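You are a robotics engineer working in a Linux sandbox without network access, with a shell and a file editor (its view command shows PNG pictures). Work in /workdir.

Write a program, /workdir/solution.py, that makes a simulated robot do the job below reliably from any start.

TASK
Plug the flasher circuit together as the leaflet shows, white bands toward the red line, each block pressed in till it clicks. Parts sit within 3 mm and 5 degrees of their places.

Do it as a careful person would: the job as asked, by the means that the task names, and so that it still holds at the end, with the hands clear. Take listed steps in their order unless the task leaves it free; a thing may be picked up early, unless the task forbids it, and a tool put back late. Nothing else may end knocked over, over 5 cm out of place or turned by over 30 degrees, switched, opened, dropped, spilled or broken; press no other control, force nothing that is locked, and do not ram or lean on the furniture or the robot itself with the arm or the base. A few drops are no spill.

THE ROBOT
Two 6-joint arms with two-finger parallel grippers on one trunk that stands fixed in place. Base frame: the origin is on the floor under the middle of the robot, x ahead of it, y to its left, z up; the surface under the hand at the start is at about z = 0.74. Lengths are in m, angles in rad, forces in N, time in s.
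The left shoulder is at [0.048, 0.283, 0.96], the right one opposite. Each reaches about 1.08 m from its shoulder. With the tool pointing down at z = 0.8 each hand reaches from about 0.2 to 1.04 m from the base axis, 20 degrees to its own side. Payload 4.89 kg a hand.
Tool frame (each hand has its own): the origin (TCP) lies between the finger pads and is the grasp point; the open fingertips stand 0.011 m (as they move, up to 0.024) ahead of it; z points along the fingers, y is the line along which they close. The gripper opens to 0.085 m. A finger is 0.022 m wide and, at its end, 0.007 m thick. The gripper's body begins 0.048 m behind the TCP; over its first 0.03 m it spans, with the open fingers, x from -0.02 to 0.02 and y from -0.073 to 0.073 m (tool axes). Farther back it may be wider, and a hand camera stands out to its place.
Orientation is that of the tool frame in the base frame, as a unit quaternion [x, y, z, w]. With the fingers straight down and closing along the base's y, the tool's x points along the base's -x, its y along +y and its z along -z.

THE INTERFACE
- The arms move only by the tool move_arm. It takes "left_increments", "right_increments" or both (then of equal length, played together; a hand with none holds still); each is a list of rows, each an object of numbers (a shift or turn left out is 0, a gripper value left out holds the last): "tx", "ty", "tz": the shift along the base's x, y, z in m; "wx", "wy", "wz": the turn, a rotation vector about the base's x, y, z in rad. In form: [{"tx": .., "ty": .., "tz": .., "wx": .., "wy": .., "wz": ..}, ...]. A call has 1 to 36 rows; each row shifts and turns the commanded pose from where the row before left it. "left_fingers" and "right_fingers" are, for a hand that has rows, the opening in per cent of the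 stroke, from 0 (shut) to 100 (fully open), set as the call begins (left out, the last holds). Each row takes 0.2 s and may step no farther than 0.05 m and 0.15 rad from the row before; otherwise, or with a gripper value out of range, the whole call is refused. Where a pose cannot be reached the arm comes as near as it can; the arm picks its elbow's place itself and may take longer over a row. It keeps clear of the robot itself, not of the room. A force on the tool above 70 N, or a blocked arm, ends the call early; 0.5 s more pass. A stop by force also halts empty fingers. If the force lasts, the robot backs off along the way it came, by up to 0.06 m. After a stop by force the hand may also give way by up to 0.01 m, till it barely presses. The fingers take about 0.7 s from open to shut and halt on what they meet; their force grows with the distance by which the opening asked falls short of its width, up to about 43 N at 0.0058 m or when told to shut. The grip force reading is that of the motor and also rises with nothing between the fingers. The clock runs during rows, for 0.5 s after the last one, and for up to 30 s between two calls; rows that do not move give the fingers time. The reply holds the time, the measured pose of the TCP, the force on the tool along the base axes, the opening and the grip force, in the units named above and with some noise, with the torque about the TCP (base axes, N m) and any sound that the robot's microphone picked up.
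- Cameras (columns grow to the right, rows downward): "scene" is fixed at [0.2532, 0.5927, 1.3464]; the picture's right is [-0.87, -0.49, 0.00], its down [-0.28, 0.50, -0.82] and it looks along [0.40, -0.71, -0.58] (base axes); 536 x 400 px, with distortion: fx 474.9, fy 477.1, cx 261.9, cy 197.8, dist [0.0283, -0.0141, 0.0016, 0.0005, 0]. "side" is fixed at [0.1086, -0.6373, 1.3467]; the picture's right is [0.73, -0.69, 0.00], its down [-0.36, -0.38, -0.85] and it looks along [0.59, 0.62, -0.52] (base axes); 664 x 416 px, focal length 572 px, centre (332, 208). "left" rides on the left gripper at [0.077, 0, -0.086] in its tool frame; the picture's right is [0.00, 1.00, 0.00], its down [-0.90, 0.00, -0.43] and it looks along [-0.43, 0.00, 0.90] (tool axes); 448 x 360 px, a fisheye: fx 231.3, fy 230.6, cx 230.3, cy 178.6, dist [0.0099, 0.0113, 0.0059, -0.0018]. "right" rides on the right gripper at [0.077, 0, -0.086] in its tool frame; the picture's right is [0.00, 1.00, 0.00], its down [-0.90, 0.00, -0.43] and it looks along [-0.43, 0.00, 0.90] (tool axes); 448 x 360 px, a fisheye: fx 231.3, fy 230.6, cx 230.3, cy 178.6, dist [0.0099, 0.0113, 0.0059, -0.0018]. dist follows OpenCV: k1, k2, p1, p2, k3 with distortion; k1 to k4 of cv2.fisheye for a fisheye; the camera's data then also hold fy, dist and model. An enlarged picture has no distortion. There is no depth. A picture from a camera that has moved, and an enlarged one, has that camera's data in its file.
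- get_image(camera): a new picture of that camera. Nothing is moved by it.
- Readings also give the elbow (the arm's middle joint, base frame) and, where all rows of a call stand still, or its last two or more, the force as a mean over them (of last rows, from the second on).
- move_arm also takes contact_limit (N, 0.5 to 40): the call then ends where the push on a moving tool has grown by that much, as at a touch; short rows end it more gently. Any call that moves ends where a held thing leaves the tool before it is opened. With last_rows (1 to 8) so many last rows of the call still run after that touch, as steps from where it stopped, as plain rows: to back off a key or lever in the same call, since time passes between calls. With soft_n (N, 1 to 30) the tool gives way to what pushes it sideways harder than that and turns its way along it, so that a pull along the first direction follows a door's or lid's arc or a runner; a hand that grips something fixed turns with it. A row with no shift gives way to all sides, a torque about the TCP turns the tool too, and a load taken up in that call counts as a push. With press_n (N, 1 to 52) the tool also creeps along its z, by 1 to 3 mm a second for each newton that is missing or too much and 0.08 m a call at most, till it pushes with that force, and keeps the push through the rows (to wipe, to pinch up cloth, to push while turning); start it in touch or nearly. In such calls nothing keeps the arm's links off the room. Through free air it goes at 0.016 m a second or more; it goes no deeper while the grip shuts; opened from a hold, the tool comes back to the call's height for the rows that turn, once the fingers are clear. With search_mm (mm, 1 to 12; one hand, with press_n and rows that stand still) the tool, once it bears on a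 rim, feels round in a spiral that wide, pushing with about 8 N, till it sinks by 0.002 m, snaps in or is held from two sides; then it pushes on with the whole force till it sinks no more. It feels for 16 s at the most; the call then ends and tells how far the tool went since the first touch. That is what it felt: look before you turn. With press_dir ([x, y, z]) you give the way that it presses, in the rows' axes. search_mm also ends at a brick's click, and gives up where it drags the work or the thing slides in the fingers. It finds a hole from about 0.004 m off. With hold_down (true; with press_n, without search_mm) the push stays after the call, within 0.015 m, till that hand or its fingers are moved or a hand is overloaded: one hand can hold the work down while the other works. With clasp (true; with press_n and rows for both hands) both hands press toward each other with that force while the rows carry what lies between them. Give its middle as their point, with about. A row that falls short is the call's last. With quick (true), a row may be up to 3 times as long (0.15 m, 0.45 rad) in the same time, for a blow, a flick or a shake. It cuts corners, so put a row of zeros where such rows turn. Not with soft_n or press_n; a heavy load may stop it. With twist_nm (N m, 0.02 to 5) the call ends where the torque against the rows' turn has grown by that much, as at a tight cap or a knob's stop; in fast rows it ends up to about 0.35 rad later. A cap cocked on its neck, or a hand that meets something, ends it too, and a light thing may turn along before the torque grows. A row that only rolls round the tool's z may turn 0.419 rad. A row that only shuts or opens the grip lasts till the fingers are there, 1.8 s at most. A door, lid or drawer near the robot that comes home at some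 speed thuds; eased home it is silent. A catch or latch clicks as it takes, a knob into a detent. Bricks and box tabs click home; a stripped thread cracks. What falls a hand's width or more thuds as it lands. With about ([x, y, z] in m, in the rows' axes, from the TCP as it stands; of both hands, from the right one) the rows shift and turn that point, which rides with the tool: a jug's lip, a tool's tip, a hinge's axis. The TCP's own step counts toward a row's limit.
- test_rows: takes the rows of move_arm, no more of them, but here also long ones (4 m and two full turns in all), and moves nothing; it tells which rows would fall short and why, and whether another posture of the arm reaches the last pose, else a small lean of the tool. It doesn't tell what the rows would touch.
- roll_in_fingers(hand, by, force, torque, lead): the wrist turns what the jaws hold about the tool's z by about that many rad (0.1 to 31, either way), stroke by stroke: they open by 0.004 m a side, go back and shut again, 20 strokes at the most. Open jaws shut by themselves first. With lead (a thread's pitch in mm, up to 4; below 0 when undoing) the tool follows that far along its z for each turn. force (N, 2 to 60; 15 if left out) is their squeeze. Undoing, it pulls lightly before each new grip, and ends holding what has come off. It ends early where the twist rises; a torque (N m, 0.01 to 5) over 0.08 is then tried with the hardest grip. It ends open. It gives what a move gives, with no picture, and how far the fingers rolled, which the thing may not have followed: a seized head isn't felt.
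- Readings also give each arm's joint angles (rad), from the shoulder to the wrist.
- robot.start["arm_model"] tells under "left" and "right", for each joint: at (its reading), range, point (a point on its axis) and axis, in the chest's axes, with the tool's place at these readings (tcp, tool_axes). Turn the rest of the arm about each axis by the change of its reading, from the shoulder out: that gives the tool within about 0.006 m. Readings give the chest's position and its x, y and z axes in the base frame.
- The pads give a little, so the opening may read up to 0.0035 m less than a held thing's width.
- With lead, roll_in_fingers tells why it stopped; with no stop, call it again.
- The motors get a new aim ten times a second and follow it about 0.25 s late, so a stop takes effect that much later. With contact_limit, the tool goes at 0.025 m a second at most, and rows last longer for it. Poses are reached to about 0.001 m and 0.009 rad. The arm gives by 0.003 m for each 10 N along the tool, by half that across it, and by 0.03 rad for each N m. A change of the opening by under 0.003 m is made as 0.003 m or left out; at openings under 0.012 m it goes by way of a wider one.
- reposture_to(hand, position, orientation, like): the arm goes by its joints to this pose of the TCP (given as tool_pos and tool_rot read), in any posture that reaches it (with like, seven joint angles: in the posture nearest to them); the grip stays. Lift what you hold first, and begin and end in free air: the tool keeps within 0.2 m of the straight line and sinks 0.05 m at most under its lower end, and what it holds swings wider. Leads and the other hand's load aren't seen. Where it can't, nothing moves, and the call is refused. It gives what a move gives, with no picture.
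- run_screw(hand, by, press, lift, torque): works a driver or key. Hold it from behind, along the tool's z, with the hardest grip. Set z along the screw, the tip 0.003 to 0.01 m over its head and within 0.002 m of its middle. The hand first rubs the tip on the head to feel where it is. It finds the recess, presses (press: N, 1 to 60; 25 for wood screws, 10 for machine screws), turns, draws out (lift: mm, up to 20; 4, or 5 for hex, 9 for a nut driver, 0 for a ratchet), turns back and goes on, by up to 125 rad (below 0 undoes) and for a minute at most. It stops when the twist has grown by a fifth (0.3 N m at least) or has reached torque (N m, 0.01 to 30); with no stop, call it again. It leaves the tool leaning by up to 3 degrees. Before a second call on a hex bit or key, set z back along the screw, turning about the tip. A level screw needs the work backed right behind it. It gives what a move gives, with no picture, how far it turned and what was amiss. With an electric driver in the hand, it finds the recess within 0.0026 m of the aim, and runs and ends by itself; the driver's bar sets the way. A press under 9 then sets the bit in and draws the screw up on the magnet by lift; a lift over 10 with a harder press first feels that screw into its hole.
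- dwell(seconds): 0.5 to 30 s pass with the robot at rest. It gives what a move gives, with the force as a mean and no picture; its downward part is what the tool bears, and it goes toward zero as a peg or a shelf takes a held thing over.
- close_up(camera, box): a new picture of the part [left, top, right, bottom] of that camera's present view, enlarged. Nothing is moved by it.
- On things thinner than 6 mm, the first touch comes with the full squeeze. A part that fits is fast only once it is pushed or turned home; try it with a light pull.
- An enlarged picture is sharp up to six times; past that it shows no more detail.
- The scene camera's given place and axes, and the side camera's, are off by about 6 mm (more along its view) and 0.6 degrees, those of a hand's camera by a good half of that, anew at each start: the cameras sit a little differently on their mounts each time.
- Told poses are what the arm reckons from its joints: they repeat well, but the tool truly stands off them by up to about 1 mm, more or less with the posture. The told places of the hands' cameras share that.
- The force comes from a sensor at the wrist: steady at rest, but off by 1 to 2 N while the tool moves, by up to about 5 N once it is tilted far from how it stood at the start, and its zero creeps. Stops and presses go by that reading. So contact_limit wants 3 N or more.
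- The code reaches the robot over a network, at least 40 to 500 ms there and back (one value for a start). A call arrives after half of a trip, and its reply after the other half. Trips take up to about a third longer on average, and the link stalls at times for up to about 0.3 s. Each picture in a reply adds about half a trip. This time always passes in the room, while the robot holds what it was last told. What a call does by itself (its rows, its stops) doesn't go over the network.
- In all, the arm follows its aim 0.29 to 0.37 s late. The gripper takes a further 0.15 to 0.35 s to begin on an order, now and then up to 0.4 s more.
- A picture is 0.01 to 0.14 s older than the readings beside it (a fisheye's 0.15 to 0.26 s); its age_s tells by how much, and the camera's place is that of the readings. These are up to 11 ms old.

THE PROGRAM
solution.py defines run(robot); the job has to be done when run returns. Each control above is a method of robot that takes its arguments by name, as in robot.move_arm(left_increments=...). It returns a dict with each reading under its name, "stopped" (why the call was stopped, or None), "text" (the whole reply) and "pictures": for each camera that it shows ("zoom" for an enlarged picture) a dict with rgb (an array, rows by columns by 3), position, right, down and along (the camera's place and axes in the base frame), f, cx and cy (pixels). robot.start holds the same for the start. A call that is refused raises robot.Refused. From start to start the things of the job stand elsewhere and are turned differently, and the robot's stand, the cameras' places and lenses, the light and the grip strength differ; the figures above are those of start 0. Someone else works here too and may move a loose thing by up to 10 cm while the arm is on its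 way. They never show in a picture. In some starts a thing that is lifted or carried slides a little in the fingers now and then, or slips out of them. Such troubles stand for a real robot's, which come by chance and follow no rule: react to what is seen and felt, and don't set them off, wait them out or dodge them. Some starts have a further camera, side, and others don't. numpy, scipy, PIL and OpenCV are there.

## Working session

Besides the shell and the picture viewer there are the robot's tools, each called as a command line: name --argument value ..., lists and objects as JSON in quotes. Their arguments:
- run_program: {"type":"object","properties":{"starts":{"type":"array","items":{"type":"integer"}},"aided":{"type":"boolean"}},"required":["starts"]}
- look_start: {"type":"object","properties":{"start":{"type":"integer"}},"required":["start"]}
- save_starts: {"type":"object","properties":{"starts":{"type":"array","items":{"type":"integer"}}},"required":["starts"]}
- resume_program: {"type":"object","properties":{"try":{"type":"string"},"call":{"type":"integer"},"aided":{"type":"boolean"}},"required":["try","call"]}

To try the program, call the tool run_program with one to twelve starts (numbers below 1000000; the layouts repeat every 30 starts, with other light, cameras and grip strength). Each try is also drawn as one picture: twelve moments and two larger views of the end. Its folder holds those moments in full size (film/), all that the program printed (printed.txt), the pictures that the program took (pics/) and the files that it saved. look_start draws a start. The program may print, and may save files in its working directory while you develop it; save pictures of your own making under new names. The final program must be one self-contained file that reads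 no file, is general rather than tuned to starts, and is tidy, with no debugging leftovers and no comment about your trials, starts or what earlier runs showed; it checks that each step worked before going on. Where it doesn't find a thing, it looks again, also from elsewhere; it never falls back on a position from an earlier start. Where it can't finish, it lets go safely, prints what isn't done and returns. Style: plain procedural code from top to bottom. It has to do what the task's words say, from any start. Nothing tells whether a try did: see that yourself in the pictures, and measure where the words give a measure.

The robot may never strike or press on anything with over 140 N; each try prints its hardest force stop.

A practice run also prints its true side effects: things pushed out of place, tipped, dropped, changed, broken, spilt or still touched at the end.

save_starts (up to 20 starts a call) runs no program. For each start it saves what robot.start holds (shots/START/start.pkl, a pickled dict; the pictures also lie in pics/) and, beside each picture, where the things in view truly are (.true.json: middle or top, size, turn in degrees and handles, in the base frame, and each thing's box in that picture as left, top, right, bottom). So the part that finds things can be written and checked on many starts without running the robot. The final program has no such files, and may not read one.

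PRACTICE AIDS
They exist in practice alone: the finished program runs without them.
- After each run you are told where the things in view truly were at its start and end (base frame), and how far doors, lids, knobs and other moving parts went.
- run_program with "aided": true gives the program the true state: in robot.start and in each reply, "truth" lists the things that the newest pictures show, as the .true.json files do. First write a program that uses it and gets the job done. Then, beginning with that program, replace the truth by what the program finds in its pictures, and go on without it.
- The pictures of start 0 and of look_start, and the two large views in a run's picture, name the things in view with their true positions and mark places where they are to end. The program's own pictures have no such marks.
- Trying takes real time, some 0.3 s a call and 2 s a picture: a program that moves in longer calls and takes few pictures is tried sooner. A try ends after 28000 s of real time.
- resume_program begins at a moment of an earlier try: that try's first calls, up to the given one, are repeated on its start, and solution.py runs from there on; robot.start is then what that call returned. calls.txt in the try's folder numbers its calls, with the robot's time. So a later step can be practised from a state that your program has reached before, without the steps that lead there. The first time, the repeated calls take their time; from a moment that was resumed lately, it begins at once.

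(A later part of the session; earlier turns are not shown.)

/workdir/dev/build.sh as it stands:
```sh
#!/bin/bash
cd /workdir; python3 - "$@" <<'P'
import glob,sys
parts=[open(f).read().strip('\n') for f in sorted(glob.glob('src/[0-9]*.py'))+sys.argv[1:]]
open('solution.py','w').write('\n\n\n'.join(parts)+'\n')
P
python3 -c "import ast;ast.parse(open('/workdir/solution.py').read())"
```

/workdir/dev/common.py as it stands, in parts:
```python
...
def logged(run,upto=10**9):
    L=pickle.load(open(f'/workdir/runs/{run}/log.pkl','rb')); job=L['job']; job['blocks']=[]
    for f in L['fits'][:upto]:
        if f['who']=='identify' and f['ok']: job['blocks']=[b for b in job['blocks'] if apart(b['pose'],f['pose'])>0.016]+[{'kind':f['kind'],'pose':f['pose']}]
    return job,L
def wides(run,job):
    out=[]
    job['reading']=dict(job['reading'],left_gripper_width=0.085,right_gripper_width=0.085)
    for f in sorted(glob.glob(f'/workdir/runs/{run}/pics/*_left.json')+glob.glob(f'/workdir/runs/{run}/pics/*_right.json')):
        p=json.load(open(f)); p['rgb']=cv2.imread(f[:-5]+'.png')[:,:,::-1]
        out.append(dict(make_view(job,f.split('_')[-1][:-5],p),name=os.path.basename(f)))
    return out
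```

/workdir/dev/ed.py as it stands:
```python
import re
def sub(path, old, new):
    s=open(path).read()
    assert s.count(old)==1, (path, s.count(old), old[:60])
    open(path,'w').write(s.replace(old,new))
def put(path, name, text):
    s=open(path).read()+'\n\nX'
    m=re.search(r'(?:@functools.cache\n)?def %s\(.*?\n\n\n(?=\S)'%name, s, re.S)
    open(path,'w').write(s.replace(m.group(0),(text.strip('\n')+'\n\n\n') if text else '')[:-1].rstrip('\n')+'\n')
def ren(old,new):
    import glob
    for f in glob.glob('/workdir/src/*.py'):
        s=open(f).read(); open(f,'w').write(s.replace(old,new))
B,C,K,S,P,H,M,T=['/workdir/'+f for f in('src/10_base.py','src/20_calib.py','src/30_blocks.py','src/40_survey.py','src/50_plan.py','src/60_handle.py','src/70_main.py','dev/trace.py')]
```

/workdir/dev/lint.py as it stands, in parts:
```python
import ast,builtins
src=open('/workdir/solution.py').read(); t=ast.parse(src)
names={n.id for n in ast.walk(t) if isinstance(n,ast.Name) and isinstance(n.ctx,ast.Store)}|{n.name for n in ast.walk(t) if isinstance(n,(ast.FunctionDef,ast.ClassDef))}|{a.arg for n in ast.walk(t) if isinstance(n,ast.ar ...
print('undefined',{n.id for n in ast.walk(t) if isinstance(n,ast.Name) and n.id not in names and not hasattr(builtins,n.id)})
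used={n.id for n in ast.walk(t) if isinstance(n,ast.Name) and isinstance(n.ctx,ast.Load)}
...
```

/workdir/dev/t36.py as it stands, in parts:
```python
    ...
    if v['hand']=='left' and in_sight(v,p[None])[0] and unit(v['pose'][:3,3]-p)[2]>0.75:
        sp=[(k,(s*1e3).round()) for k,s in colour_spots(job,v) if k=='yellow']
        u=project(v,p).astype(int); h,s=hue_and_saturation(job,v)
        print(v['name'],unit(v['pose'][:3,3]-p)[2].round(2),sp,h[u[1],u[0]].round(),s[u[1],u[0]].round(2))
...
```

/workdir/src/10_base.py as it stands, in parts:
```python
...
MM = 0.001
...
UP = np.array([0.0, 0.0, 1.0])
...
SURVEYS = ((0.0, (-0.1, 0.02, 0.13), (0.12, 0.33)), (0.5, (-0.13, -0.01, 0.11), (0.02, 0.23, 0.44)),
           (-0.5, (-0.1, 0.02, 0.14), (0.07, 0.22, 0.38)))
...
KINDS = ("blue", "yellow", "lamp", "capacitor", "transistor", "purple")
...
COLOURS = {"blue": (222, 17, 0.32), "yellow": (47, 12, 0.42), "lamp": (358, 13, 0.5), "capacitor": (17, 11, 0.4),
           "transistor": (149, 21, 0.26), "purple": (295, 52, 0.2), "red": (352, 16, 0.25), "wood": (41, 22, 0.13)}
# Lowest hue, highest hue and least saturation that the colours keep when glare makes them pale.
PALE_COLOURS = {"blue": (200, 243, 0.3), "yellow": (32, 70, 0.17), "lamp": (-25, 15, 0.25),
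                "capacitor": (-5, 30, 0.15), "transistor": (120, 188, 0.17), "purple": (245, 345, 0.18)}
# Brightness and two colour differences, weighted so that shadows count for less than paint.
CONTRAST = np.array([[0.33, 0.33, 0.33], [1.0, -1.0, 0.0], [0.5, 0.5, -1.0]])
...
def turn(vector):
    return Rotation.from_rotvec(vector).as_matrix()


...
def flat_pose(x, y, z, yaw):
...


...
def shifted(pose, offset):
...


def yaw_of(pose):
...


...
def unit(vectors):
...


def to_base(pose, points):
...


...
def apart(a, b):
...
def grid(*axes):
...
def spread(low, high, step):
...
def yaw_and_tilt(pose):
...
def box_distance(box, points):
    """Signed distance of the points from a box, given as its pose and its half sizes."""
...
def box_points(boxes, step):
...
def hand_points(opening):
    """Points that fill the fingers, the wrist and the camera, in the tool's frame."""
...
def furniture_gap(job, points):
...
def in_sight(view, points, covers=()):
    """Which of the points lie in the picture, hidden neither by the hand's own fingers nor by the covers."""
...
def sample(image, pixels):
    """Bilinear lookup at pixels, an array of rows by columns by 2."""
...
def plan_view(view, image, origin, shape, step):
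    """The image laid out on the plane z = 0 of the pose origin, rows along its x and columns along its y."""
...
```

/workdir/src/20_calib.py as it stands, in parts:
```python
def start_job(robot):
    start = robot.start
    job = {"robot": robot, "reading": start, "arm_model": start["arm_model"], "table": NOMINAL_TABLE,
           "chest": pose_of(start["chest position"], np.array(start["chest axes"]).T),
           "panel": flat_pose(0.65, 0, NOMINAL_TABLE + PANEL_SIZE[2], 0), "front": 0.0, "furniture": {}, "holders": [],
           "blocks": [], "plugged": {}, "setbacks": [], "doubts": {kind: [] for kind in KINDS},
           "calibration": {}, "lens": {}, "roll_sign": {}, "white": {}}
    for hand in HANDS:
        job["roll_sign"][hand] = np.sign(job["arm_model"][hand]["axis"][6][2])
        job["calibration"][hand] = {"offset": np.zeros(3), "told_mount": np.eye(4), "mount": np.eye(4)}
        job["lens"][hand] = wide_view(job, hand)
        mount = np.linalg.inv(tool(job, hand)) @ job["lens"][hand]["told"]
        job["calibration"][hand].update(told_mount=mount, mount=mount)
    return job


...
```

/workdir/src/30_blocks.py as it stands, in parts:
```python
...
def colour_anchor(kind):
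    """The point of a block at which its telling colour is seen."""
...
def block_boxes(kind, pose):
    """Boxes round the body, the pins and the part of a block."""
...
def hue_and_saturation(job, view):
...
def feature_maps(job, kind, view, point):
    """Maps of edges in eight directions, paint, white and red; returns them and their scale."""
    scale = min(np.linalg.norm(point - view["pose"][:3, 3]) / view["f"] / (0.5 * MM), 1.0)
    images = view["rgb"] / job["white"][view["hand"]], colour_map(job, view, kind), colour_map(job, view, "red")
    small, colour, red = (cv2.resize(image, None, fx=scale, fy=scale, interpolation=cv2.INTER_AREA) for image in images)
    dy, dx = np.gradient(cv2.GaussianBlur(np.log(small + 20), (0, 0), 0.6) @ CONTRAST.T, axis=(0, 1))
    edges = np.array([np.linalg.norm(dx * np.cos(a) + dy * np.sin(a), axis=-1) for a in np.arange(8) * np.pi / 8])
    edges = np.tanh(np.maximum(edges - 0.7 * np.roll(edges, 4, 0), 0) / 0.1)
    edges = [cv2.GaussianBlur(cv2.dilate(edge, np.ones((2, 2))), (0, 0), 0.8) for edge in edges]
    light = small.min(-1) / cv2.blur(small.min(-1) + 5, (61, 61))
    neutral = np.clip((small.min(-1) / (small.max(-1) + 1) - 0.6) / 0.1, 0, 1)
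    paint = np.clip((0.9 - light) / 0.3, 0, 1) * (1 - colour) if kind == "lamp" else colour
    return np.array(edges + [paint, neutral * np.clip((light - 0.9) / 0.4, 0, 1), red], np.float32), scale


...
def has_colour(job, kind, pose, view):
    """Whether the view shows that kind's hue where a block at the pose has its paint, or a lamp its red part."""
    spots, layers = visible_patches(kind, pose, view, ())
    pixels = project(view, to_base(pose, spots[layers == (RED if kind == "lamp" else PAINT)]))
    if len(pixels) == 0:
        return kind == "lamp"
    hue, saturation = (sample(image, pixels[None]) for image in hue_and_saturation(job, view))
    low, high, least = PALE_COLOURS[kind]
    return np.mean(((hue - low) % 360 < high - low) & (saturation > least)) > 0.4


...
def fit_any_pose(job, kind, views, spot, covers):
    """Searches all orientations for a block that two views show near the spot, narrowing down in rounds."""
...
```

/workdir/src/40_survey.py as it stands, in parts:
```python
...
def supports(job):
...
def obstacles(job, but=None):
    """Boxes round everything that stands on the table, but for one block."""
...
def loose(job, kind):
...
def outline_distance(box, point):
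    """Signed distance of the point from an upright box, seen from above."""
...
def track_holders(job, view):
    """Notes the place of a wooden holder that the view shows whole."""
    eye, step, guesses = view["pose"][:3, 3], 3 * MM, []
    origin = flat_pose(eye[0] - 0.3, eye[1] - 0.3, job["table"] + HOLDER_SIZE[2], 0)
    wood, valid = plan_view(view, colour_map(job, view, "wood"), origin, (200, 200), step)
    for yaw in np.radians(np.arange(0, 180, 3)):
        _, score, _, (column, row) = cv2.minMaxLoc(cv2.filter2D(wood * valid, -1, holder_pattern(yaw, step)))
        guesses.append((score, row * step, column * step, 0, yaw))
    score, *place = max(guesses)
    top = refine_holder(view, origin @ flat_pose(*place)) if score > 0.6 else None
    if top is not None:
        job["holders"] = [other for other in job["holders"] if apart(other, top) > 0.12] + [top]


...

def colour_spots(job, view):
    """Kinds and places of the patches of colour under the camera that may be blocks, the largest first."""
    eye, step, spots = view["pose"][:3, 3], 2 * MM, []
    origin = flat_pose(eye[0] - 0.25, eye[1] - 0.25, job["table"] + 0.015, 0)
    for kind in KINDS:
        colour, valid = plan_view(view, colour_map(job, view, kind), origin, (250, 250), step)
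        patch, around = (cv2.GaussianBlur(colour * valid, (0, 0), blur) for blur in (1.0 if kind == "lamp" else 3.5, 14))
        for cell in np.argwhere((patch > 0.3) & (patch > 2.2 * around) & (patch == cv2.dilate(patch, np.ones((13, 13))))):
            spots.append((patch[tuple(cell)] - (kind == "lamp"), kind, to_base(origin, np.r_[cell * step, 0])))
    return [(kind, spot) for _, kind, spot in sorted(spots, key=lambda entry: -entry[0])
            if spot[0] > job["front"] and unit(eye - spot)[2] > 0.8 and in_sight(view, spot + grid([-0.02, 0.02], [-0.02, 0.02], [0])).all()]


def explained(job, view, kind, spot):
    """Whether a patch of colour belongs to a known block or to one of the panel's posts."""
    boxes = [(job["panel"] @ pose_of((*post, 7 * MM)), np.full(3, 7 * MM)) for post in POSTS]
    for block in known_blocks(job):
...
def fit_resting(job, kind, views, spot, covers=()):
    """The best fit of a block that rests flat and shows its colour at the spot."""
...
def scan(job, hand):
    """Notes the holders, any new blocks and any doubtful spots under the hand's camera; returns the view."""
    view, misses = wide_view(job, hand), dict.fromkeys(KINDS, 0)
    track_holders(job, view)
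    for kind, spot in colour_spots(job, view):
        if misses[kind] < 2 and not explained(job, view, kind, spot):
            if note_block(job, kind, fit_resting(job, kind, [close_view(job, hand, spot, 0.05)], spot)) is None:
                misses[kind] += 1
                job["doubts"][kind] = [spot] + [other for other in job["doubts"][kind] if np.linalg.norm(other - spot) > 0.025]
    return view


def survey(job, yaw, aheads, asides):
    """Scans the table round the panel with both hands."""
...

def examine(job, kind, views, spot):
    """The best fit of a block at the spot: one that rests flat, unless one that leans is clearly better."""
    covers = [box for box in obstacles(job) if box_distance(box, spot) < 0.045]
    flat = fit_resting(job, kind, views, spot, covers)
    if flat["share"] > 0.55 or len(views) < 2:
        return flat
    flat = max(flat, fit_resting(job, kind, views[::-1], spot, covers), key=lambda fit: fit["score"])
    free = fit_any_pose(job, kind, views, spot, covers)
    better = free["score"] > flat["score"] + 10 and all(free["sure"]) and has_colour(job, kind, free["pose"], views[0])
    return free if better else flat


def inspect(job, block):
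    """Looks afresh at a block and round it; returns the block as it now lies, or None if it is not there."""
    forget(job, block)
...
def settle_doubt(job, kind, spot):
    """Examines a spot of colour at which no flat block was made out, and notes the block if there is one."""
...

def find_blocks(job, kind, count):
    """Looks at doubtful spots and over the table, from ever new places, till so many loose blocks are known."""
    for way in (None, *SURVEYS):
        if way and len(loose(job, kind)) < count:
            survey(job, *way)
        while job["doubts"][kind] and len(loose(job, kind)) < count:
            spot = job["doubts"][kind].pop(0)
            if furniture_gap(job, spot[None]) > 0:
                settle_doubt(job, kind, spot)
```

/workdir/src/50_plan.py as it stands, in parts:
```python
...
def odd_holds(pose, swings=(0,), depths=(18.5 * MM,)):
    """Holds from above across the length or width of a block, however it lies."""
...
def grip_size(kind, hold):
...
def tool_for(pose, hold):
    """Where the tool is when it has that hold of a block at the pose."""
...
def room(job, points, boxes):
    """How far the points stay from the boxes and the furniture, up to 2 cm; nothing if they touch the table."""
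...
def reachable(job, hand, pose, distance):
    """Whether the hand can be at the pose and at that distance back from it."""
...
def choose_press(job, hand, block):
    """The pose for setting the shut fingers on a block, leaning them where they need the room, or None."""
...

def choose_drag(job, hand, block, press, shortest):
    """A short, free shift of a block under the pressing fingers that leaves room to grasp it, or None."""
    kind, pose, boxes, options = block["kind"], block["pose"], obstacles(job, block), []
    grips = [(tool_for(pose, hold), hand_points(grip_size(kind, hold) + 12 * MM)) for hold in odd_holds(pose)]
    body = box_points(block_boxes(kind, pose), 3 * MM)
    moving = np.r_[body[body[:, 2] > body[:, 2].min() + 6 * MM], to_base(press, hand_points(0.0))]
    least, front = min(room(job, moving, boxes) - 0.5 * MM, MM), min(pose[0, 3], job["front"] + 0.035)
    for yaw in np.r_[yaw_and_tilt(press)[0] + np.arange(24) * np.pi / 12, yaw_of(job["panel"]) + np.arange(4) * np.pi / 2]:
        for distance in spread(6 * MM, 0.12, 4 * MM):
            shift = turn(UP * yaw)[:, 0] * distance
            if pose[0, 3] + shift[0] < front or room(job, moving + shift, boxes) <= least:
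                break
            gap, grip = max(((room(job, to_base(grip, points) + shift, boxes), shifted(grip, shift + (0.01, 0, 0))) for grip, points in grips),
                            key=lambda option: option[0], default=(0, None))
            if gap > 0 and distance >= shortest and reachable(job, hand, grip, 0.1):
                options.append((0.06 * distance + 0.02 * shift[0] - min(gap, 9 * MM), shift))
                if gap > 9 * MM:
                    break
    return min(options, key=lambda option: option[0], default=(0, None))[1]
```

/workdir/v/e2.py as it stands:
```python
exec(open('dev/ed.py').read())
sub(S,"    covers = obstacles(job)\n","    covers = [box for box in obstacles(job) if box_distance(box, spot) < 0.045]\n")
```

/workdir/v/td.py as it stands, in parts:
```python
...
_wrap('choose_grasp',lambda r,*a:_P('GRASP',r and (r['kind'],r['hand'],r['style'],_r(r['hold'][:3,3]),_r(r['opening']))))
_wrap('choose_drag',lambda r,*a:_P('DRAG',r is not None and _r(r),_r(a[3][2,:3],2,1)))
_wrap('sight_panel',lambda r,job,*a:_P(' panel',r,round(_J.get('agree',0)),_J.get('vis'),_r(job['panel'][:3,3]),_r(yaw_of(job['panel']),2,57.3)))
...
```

```bash
cd /workdir && cat > v/e3.py <<'E'
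exec(open('dev/ed.py').read())
put(S,'examine','''
def examine(job, kind, views, spot):
    """The best fit of a block at the spot: one that rests flat, unless one that leans is clearly better."""
    covers = [box for box in obstacles(job) if box_distance(box, spot) < 0.045]
    flat = fit_resting(job, kind, views, spot, covers)
    if len(views) < 2 or all(flat["sure"]) and (flat["share"] > 0.55 or flat["score"] > 110):
        return flat
    free = fit_any_pose(job, kind, views, spot, covers)
    found = all(free["sure"]) and has_colour(job, kind, free["pose"], views[0])
    spot = to_base(free["pose"], colour_anchor(kind)) if found else spot
    flat = max(flat, fit_resting(job, kind, views[::-1], spot, covers), key=lambda fit: fit["score"])
    alike = apart(flat["pose"], free["pose"]) < 5 * MM and abs(flat["pose"][2, :3] @ free["pose"][2, :3]) > 0.98
    return free if found and free["score"] > flat["score"] + 10 and not (alike and any(flat["sure"])) else flat
''')
put(S,'colour_spots','''
def colour_spots(job, view):
    """Kinds and places of the patches of colour under the camera that may be blocks, the clearest first."""
    eye, step, spots = view["pose"][:3, 3], 2 * MM, []
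    origin = flat_pose(eye[0] - 0.25, eye[1] - 0.25, job["table"] + 0.015, 0)
    sought = [(kind, COLOURS[kind], 1 if kind == "lamp" else 2) for kind in KINDS]
    for kind, colour, rank in sought + [(kind, PALE_COLOURS[kind], 0) for kind in job["elusive"]]:
        paint, valid = plan_view(view, colour_map(job, view, colour), origin, (250, 250), step)
        patch, around = (cv2.GaussianBlur(paint * valid, (0, 0), blur) for blur in (1.0 if kind == "lamp" else 3.5, 14))
        for cell in np.argwhere((patch > 0.3) & (patch > 2.2 * around) & (patch == cv2.dilate(patch, np.ones((13, 13))))):
            spot = to_base(origin, np.r_[cell * step, 0])
            if all(name != kind or np.linalg.norm(other - spot) > 0.012 for _, name, other in spots):
                spots.append((rank + patch[tuple(cell)], kind, spot))
    return [(kind, spot) for _, kind, spot in sorted(spots, key=lambda entry: -entry[0])
            if spot[0] > job["front"] and unit(eye - spot)[2] > 0.8 and in_sight(view, spot + grid([-0.02, 0.02], [-0.02, 0.02], [0])).all()]
''')
put(S,'find_blocks','''
def find_blocks(job, kind, count):
    """Looks at doubtful spots and over the table, from ever new places, till so many loose blocks are known."""
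    for way in (None, *SURVEYS):
        if way and len(loose(job, kind)) < count:
            survey(job, *way)
            job["elusive"] = [kind]
        while job["doubts"][kind] and len(loose(job, kind)) < count:
            spot = job["doubts"][kind].pop(0)
            if spot[0] > job["front"] and furniture_gap(job, spot[None]) > 0:
                settle_doubt(job, kind, spot)
    job["elusive"] = []
''')
sub(S,'if misses[kind] < 2 and','if misses[kind] < (4 if kind in job["elusive"] else 2) and')
sub(S,'colour_map(job, view, "wood")','colour_map(job, view, COLOURS["wood"])')
sub(C,'"doubts": {kind: [] for kind in KINDS},','"doubts": {kind: [] for kind in KINDS}, "elusive": [],')
put(K,'hue_and_saturation','')
put(K,'colour_map','''
def colour_map(job, view, colour):
    """How well each pixel has the colour, from 0 to 1."""
    image = cv2.GaussianBlur(view["rgb"] / job["white"][view["hand"]], (0, 0), 0.7) + 6
    hue, saturation, _ = cv2.split(cv2.cvtColor(image.astype(np.float32), cv2.COLOR_RGB2HSV))
    middle, tolerance, least = colour
    miss = np.abs((hue - middle + 180) % 360 - 180)
    return np.clip((tolerance - miss) / 3, 0, 1) * np.clip((saturation - least) / 0.06, 0, 1)
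''')
sub(K,'''    images = view["rgb"] / job["white"][view["hand"]], colour_map(job, view, kind), colour_map(job, view, "red")''',
'''    images = view["rgb"] / job["white"][view["hand"]], *(colour_map(job, view, COLOURS[name]) for name in (kind, "red"))''')
sub(K,'''    hue, saturation = (sample(image, pixels[None]) for image in hue_and_saturation(job, view))
    low, high, least = PALE_COLOURS[kind]
    return np.mean(((hue - low) % 360 < high - low) & (saturation > least)) > 0.4
''','''    return np.mean(sample(colour_map(job, view, PALE_COLOURS[kind]), pixels[None]) > 0.5) > 0.4
''')
sub(B,'''# Lowest hue, highest hue and least saturation that the colours keep when glare makes them pale.
PALE_COLOURS = {"blue": (200, 243, 0.3), "yellow": (32, 70, 0.17), "lamp": (-25, 15, 0.25),
                "capacitor": (-5, 30, 0.15), "transistor": (120, 188, 0.17), "purple": (245, 345, 0.18)}
''','''# The same for blocks that glare makes pale.
PALE_COLOURS = {"blue": (221.5, 23, 0.27), "yellow": (51, 20.5, 0.14), "lamp": (355, 21.5, 0.22),
                "capacitor": (12.5, 19, 0.12), "transistor": (154, 35.5, 0.14), "purple": (295, 51.5, 0.15)}
''')
put(P,'choose_drag','''
def choose_drag(job, hand, block, press, shortest):
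    """A short, free shift of a block under the pressing fingers that leaves room to grasp it, else room round it; or None."""
    kind, pose, boxes, options = block["kind"], block["pose"], obstacles(job, block), []
    grips = [(tool_for(pose, hold), hand_points(grip_size(kind, hold) + 12 * MM)) for hold in odd_holds(pose)]
    body = box_points(block_boxes(kind, pose), 3 * MM)
    moving = np.r_[body[body[:, 2] > body[:, 2].min() + 6 * MM], to_base(press, hand_points(0.0))]
    least, front = min(room(job, moving, boxes) - 0.5 * MM, MM), min(pose[0, 3], job["front"] + 0.035)
    for yaw in np.r_[yaw_and_tilt(press)[0] + np.arange(24) * np.pi / 12, yaw_of(job["panel"]) + np.arange(4) * np.pi / 2]:
        for distance in spread(6 * MM, 0.12, 4 * MM):
            shift = turn(UP * yaw)[:, 0] * distance
            clear = room(job, moving + shift, boxes)
            if pose[0, 3] + shift[0] < front or clear <= least:
                break
            gap, grip = max(((room(job, to_base(grip, points) + shift, boxes), shifted(grip, shift + (0.01, 0, 0))) for grip, points in grips),
                            key=lambda option: option[0], default=(0, None))
            if distance >= shortest:
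                worth = min(gap, 9 * MM) if gap > 0 and reachable(job, hand, grip, 0.1) else 0.2 * clear - 0.02
                options.append((0.06 * distance + 0.02 * shift[0] - worth, shift))
                if worth >= 9 * MM:
                    break
    return min(options, key=lambda option: option[0], default=(0, None))[1]
''')
E
python3 v/e3.py; dev/build.sh; python3 dev/lint.py; cat > dev/t38.py <<'E'
exec(open('dev/common.py').read())
job,L=logged('018_start72'); p=np.array([0.595,0.478,0.749]); job['blocks']=[b for b in job['blocks'] if b['kind']=='purple']
W=[v for v in wides('018_start72',job) if 240<int(v['name'][:3])<365]
for kind in KINDS[:5]:
    n=0; hit=[]
    for v in W:
        job['elusive']=[]; a=[s for k,s in colour_spots(job,v) if k==kind]
        job['elusive']=[kind]; b=[s for k,s in colour_spots(job,v) if k==kind and not explained(job,v,k,s) and all(np.abs(s-t).max()>1e-6 for t in a)]
        hit+=[(v['name'][:3],*(s[:2]*1e3).round().astype(int).tolist()) for s in b]
    print(kind,len(W),len(hit),hit[:14])
job,L=logged('018_start73',46); job['plugged']={}; job['setbacks']=[]
job['blocks']=[b for b in job['blocks'] if b['kind']!='blue']
for i in(46,49,79):
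    blk={'kind':'blue','pose':L['fits'][i]['pose']}; pr=choose_press(job,'left',blk); print(choose_drag(job,'left',blk,pr,0))
E
python3 dev/t38.py
```

```text
undefined {'refusal'}
unused ['run'] []
blue 35 0 []
yellow 35 32 [('285', 582, 463), ('287', 650, 231), ('287', 674, 227), ('291', 912, 161), ('294', 902, 323), ('297', 592, 469), ('299', 678, 348), ('299', 582, 464), ('306', 910, -27), ('306', 896, -95), ('306', 886, -55), ('308', 742, -210), ('310', 751, -201), ('310', 593, -131)]
lamp 35 30 [('285', 554, 253), ('287', 524, 21), ('287', 554, 249), ('289', 554, 245), ('289', 670, 293), ('291', 878, 119), ('291', 668, 293), ('297', 670, 291), ('299', 552, 248), ('302', 523, 19), ('306', 884, -33), ('306', 876, -77), ('306', 856, -197), ('308', 856, -160)]
capacitor 35 32 [('287', 570, 333), ('287', 532, 237), ('289', 572, 333), ('289', 662, 295), ('289', 690, 289), ('291', 892, 159), ('291', 678, 289), ('291', 878, 119), ('306', 884, -33), ('306', 876, -75), ('306', 854, -197), ('308', 856, -162), ('320', 875, 70), ('320', 867, 24)]
transistor 35 11 [('263', 789, 375), ('263', 865, 319), ('304', 730, -156), ('312', 474, -263), ('316', 511, -62), ('322', 830, 244), ('330', 539, 517), ('347', 722, -302), ('354', 482, -278), ('354', 474, -294), ('358', 829, -304)]
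[-0.0257  0.      0.    ]
[-0.0257  0.      0.    ]
[-0.0257  0.      0.    ]
```

```bash
cd /workdir && cat > v/e4.py <<'E'
exec(open('dev/ed.py').read())
sub(S,'''            if all(name != kind or np.linalg.norm(other - spot) > 0.012 for _, name, other in spots):
''','''            on_wood = rank == 0 and any(outline_distance(box, spot) < 0 for box in supports(job)[1:])
            if not on_wood and all(name != kind or np.linalg.norm(other - spot) > 0.012 for _, name, other in spots):
''')
E
python3 v/e4.py; dev/build.sh dev/trace.py; python3 dev/t38.py | cut -c1-200 | head -5
```

```text
blue 35 0 []
yellow 35 18 [('285', 582, 463), ('291', 912, 161), ('294', 902, 323), ('297', 592, 469), ('299', 582, 464), ('306', 910, -27), ('306', 896, -95), ('306', 886, -55), ('308', 742, -210), ('310', 751, -
lamp 35 25 [('285', 554, 253), ('287', 524, 21), ('287', 554, 249), ('289', 554, 245), ('291', 878, 119), ('299', 552, 248), ('302', 523, 19), ('306', 884, -33), ('306', 876, -77), ('306', 856, -197),
capacitor 35 25 [('287', 570, 333), ('287', 532, 237), ('289', 572, 333), ('291', 892, 159), ('291', 878, 119), ('306', 884, -33), ('306', 876, -75), ('306', 854, -197), ('308', 856, -162), ('320', 87
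transistor 35 11 [('263', 789, 375), ('263', 865, 319), ('304', 730, -156), ('312', 474, -263), ('316', 511, -62), ('322', 830, 244), ('330', 539, 517), ('347', 722, -302), ('354', 482, -278), ('354',
```

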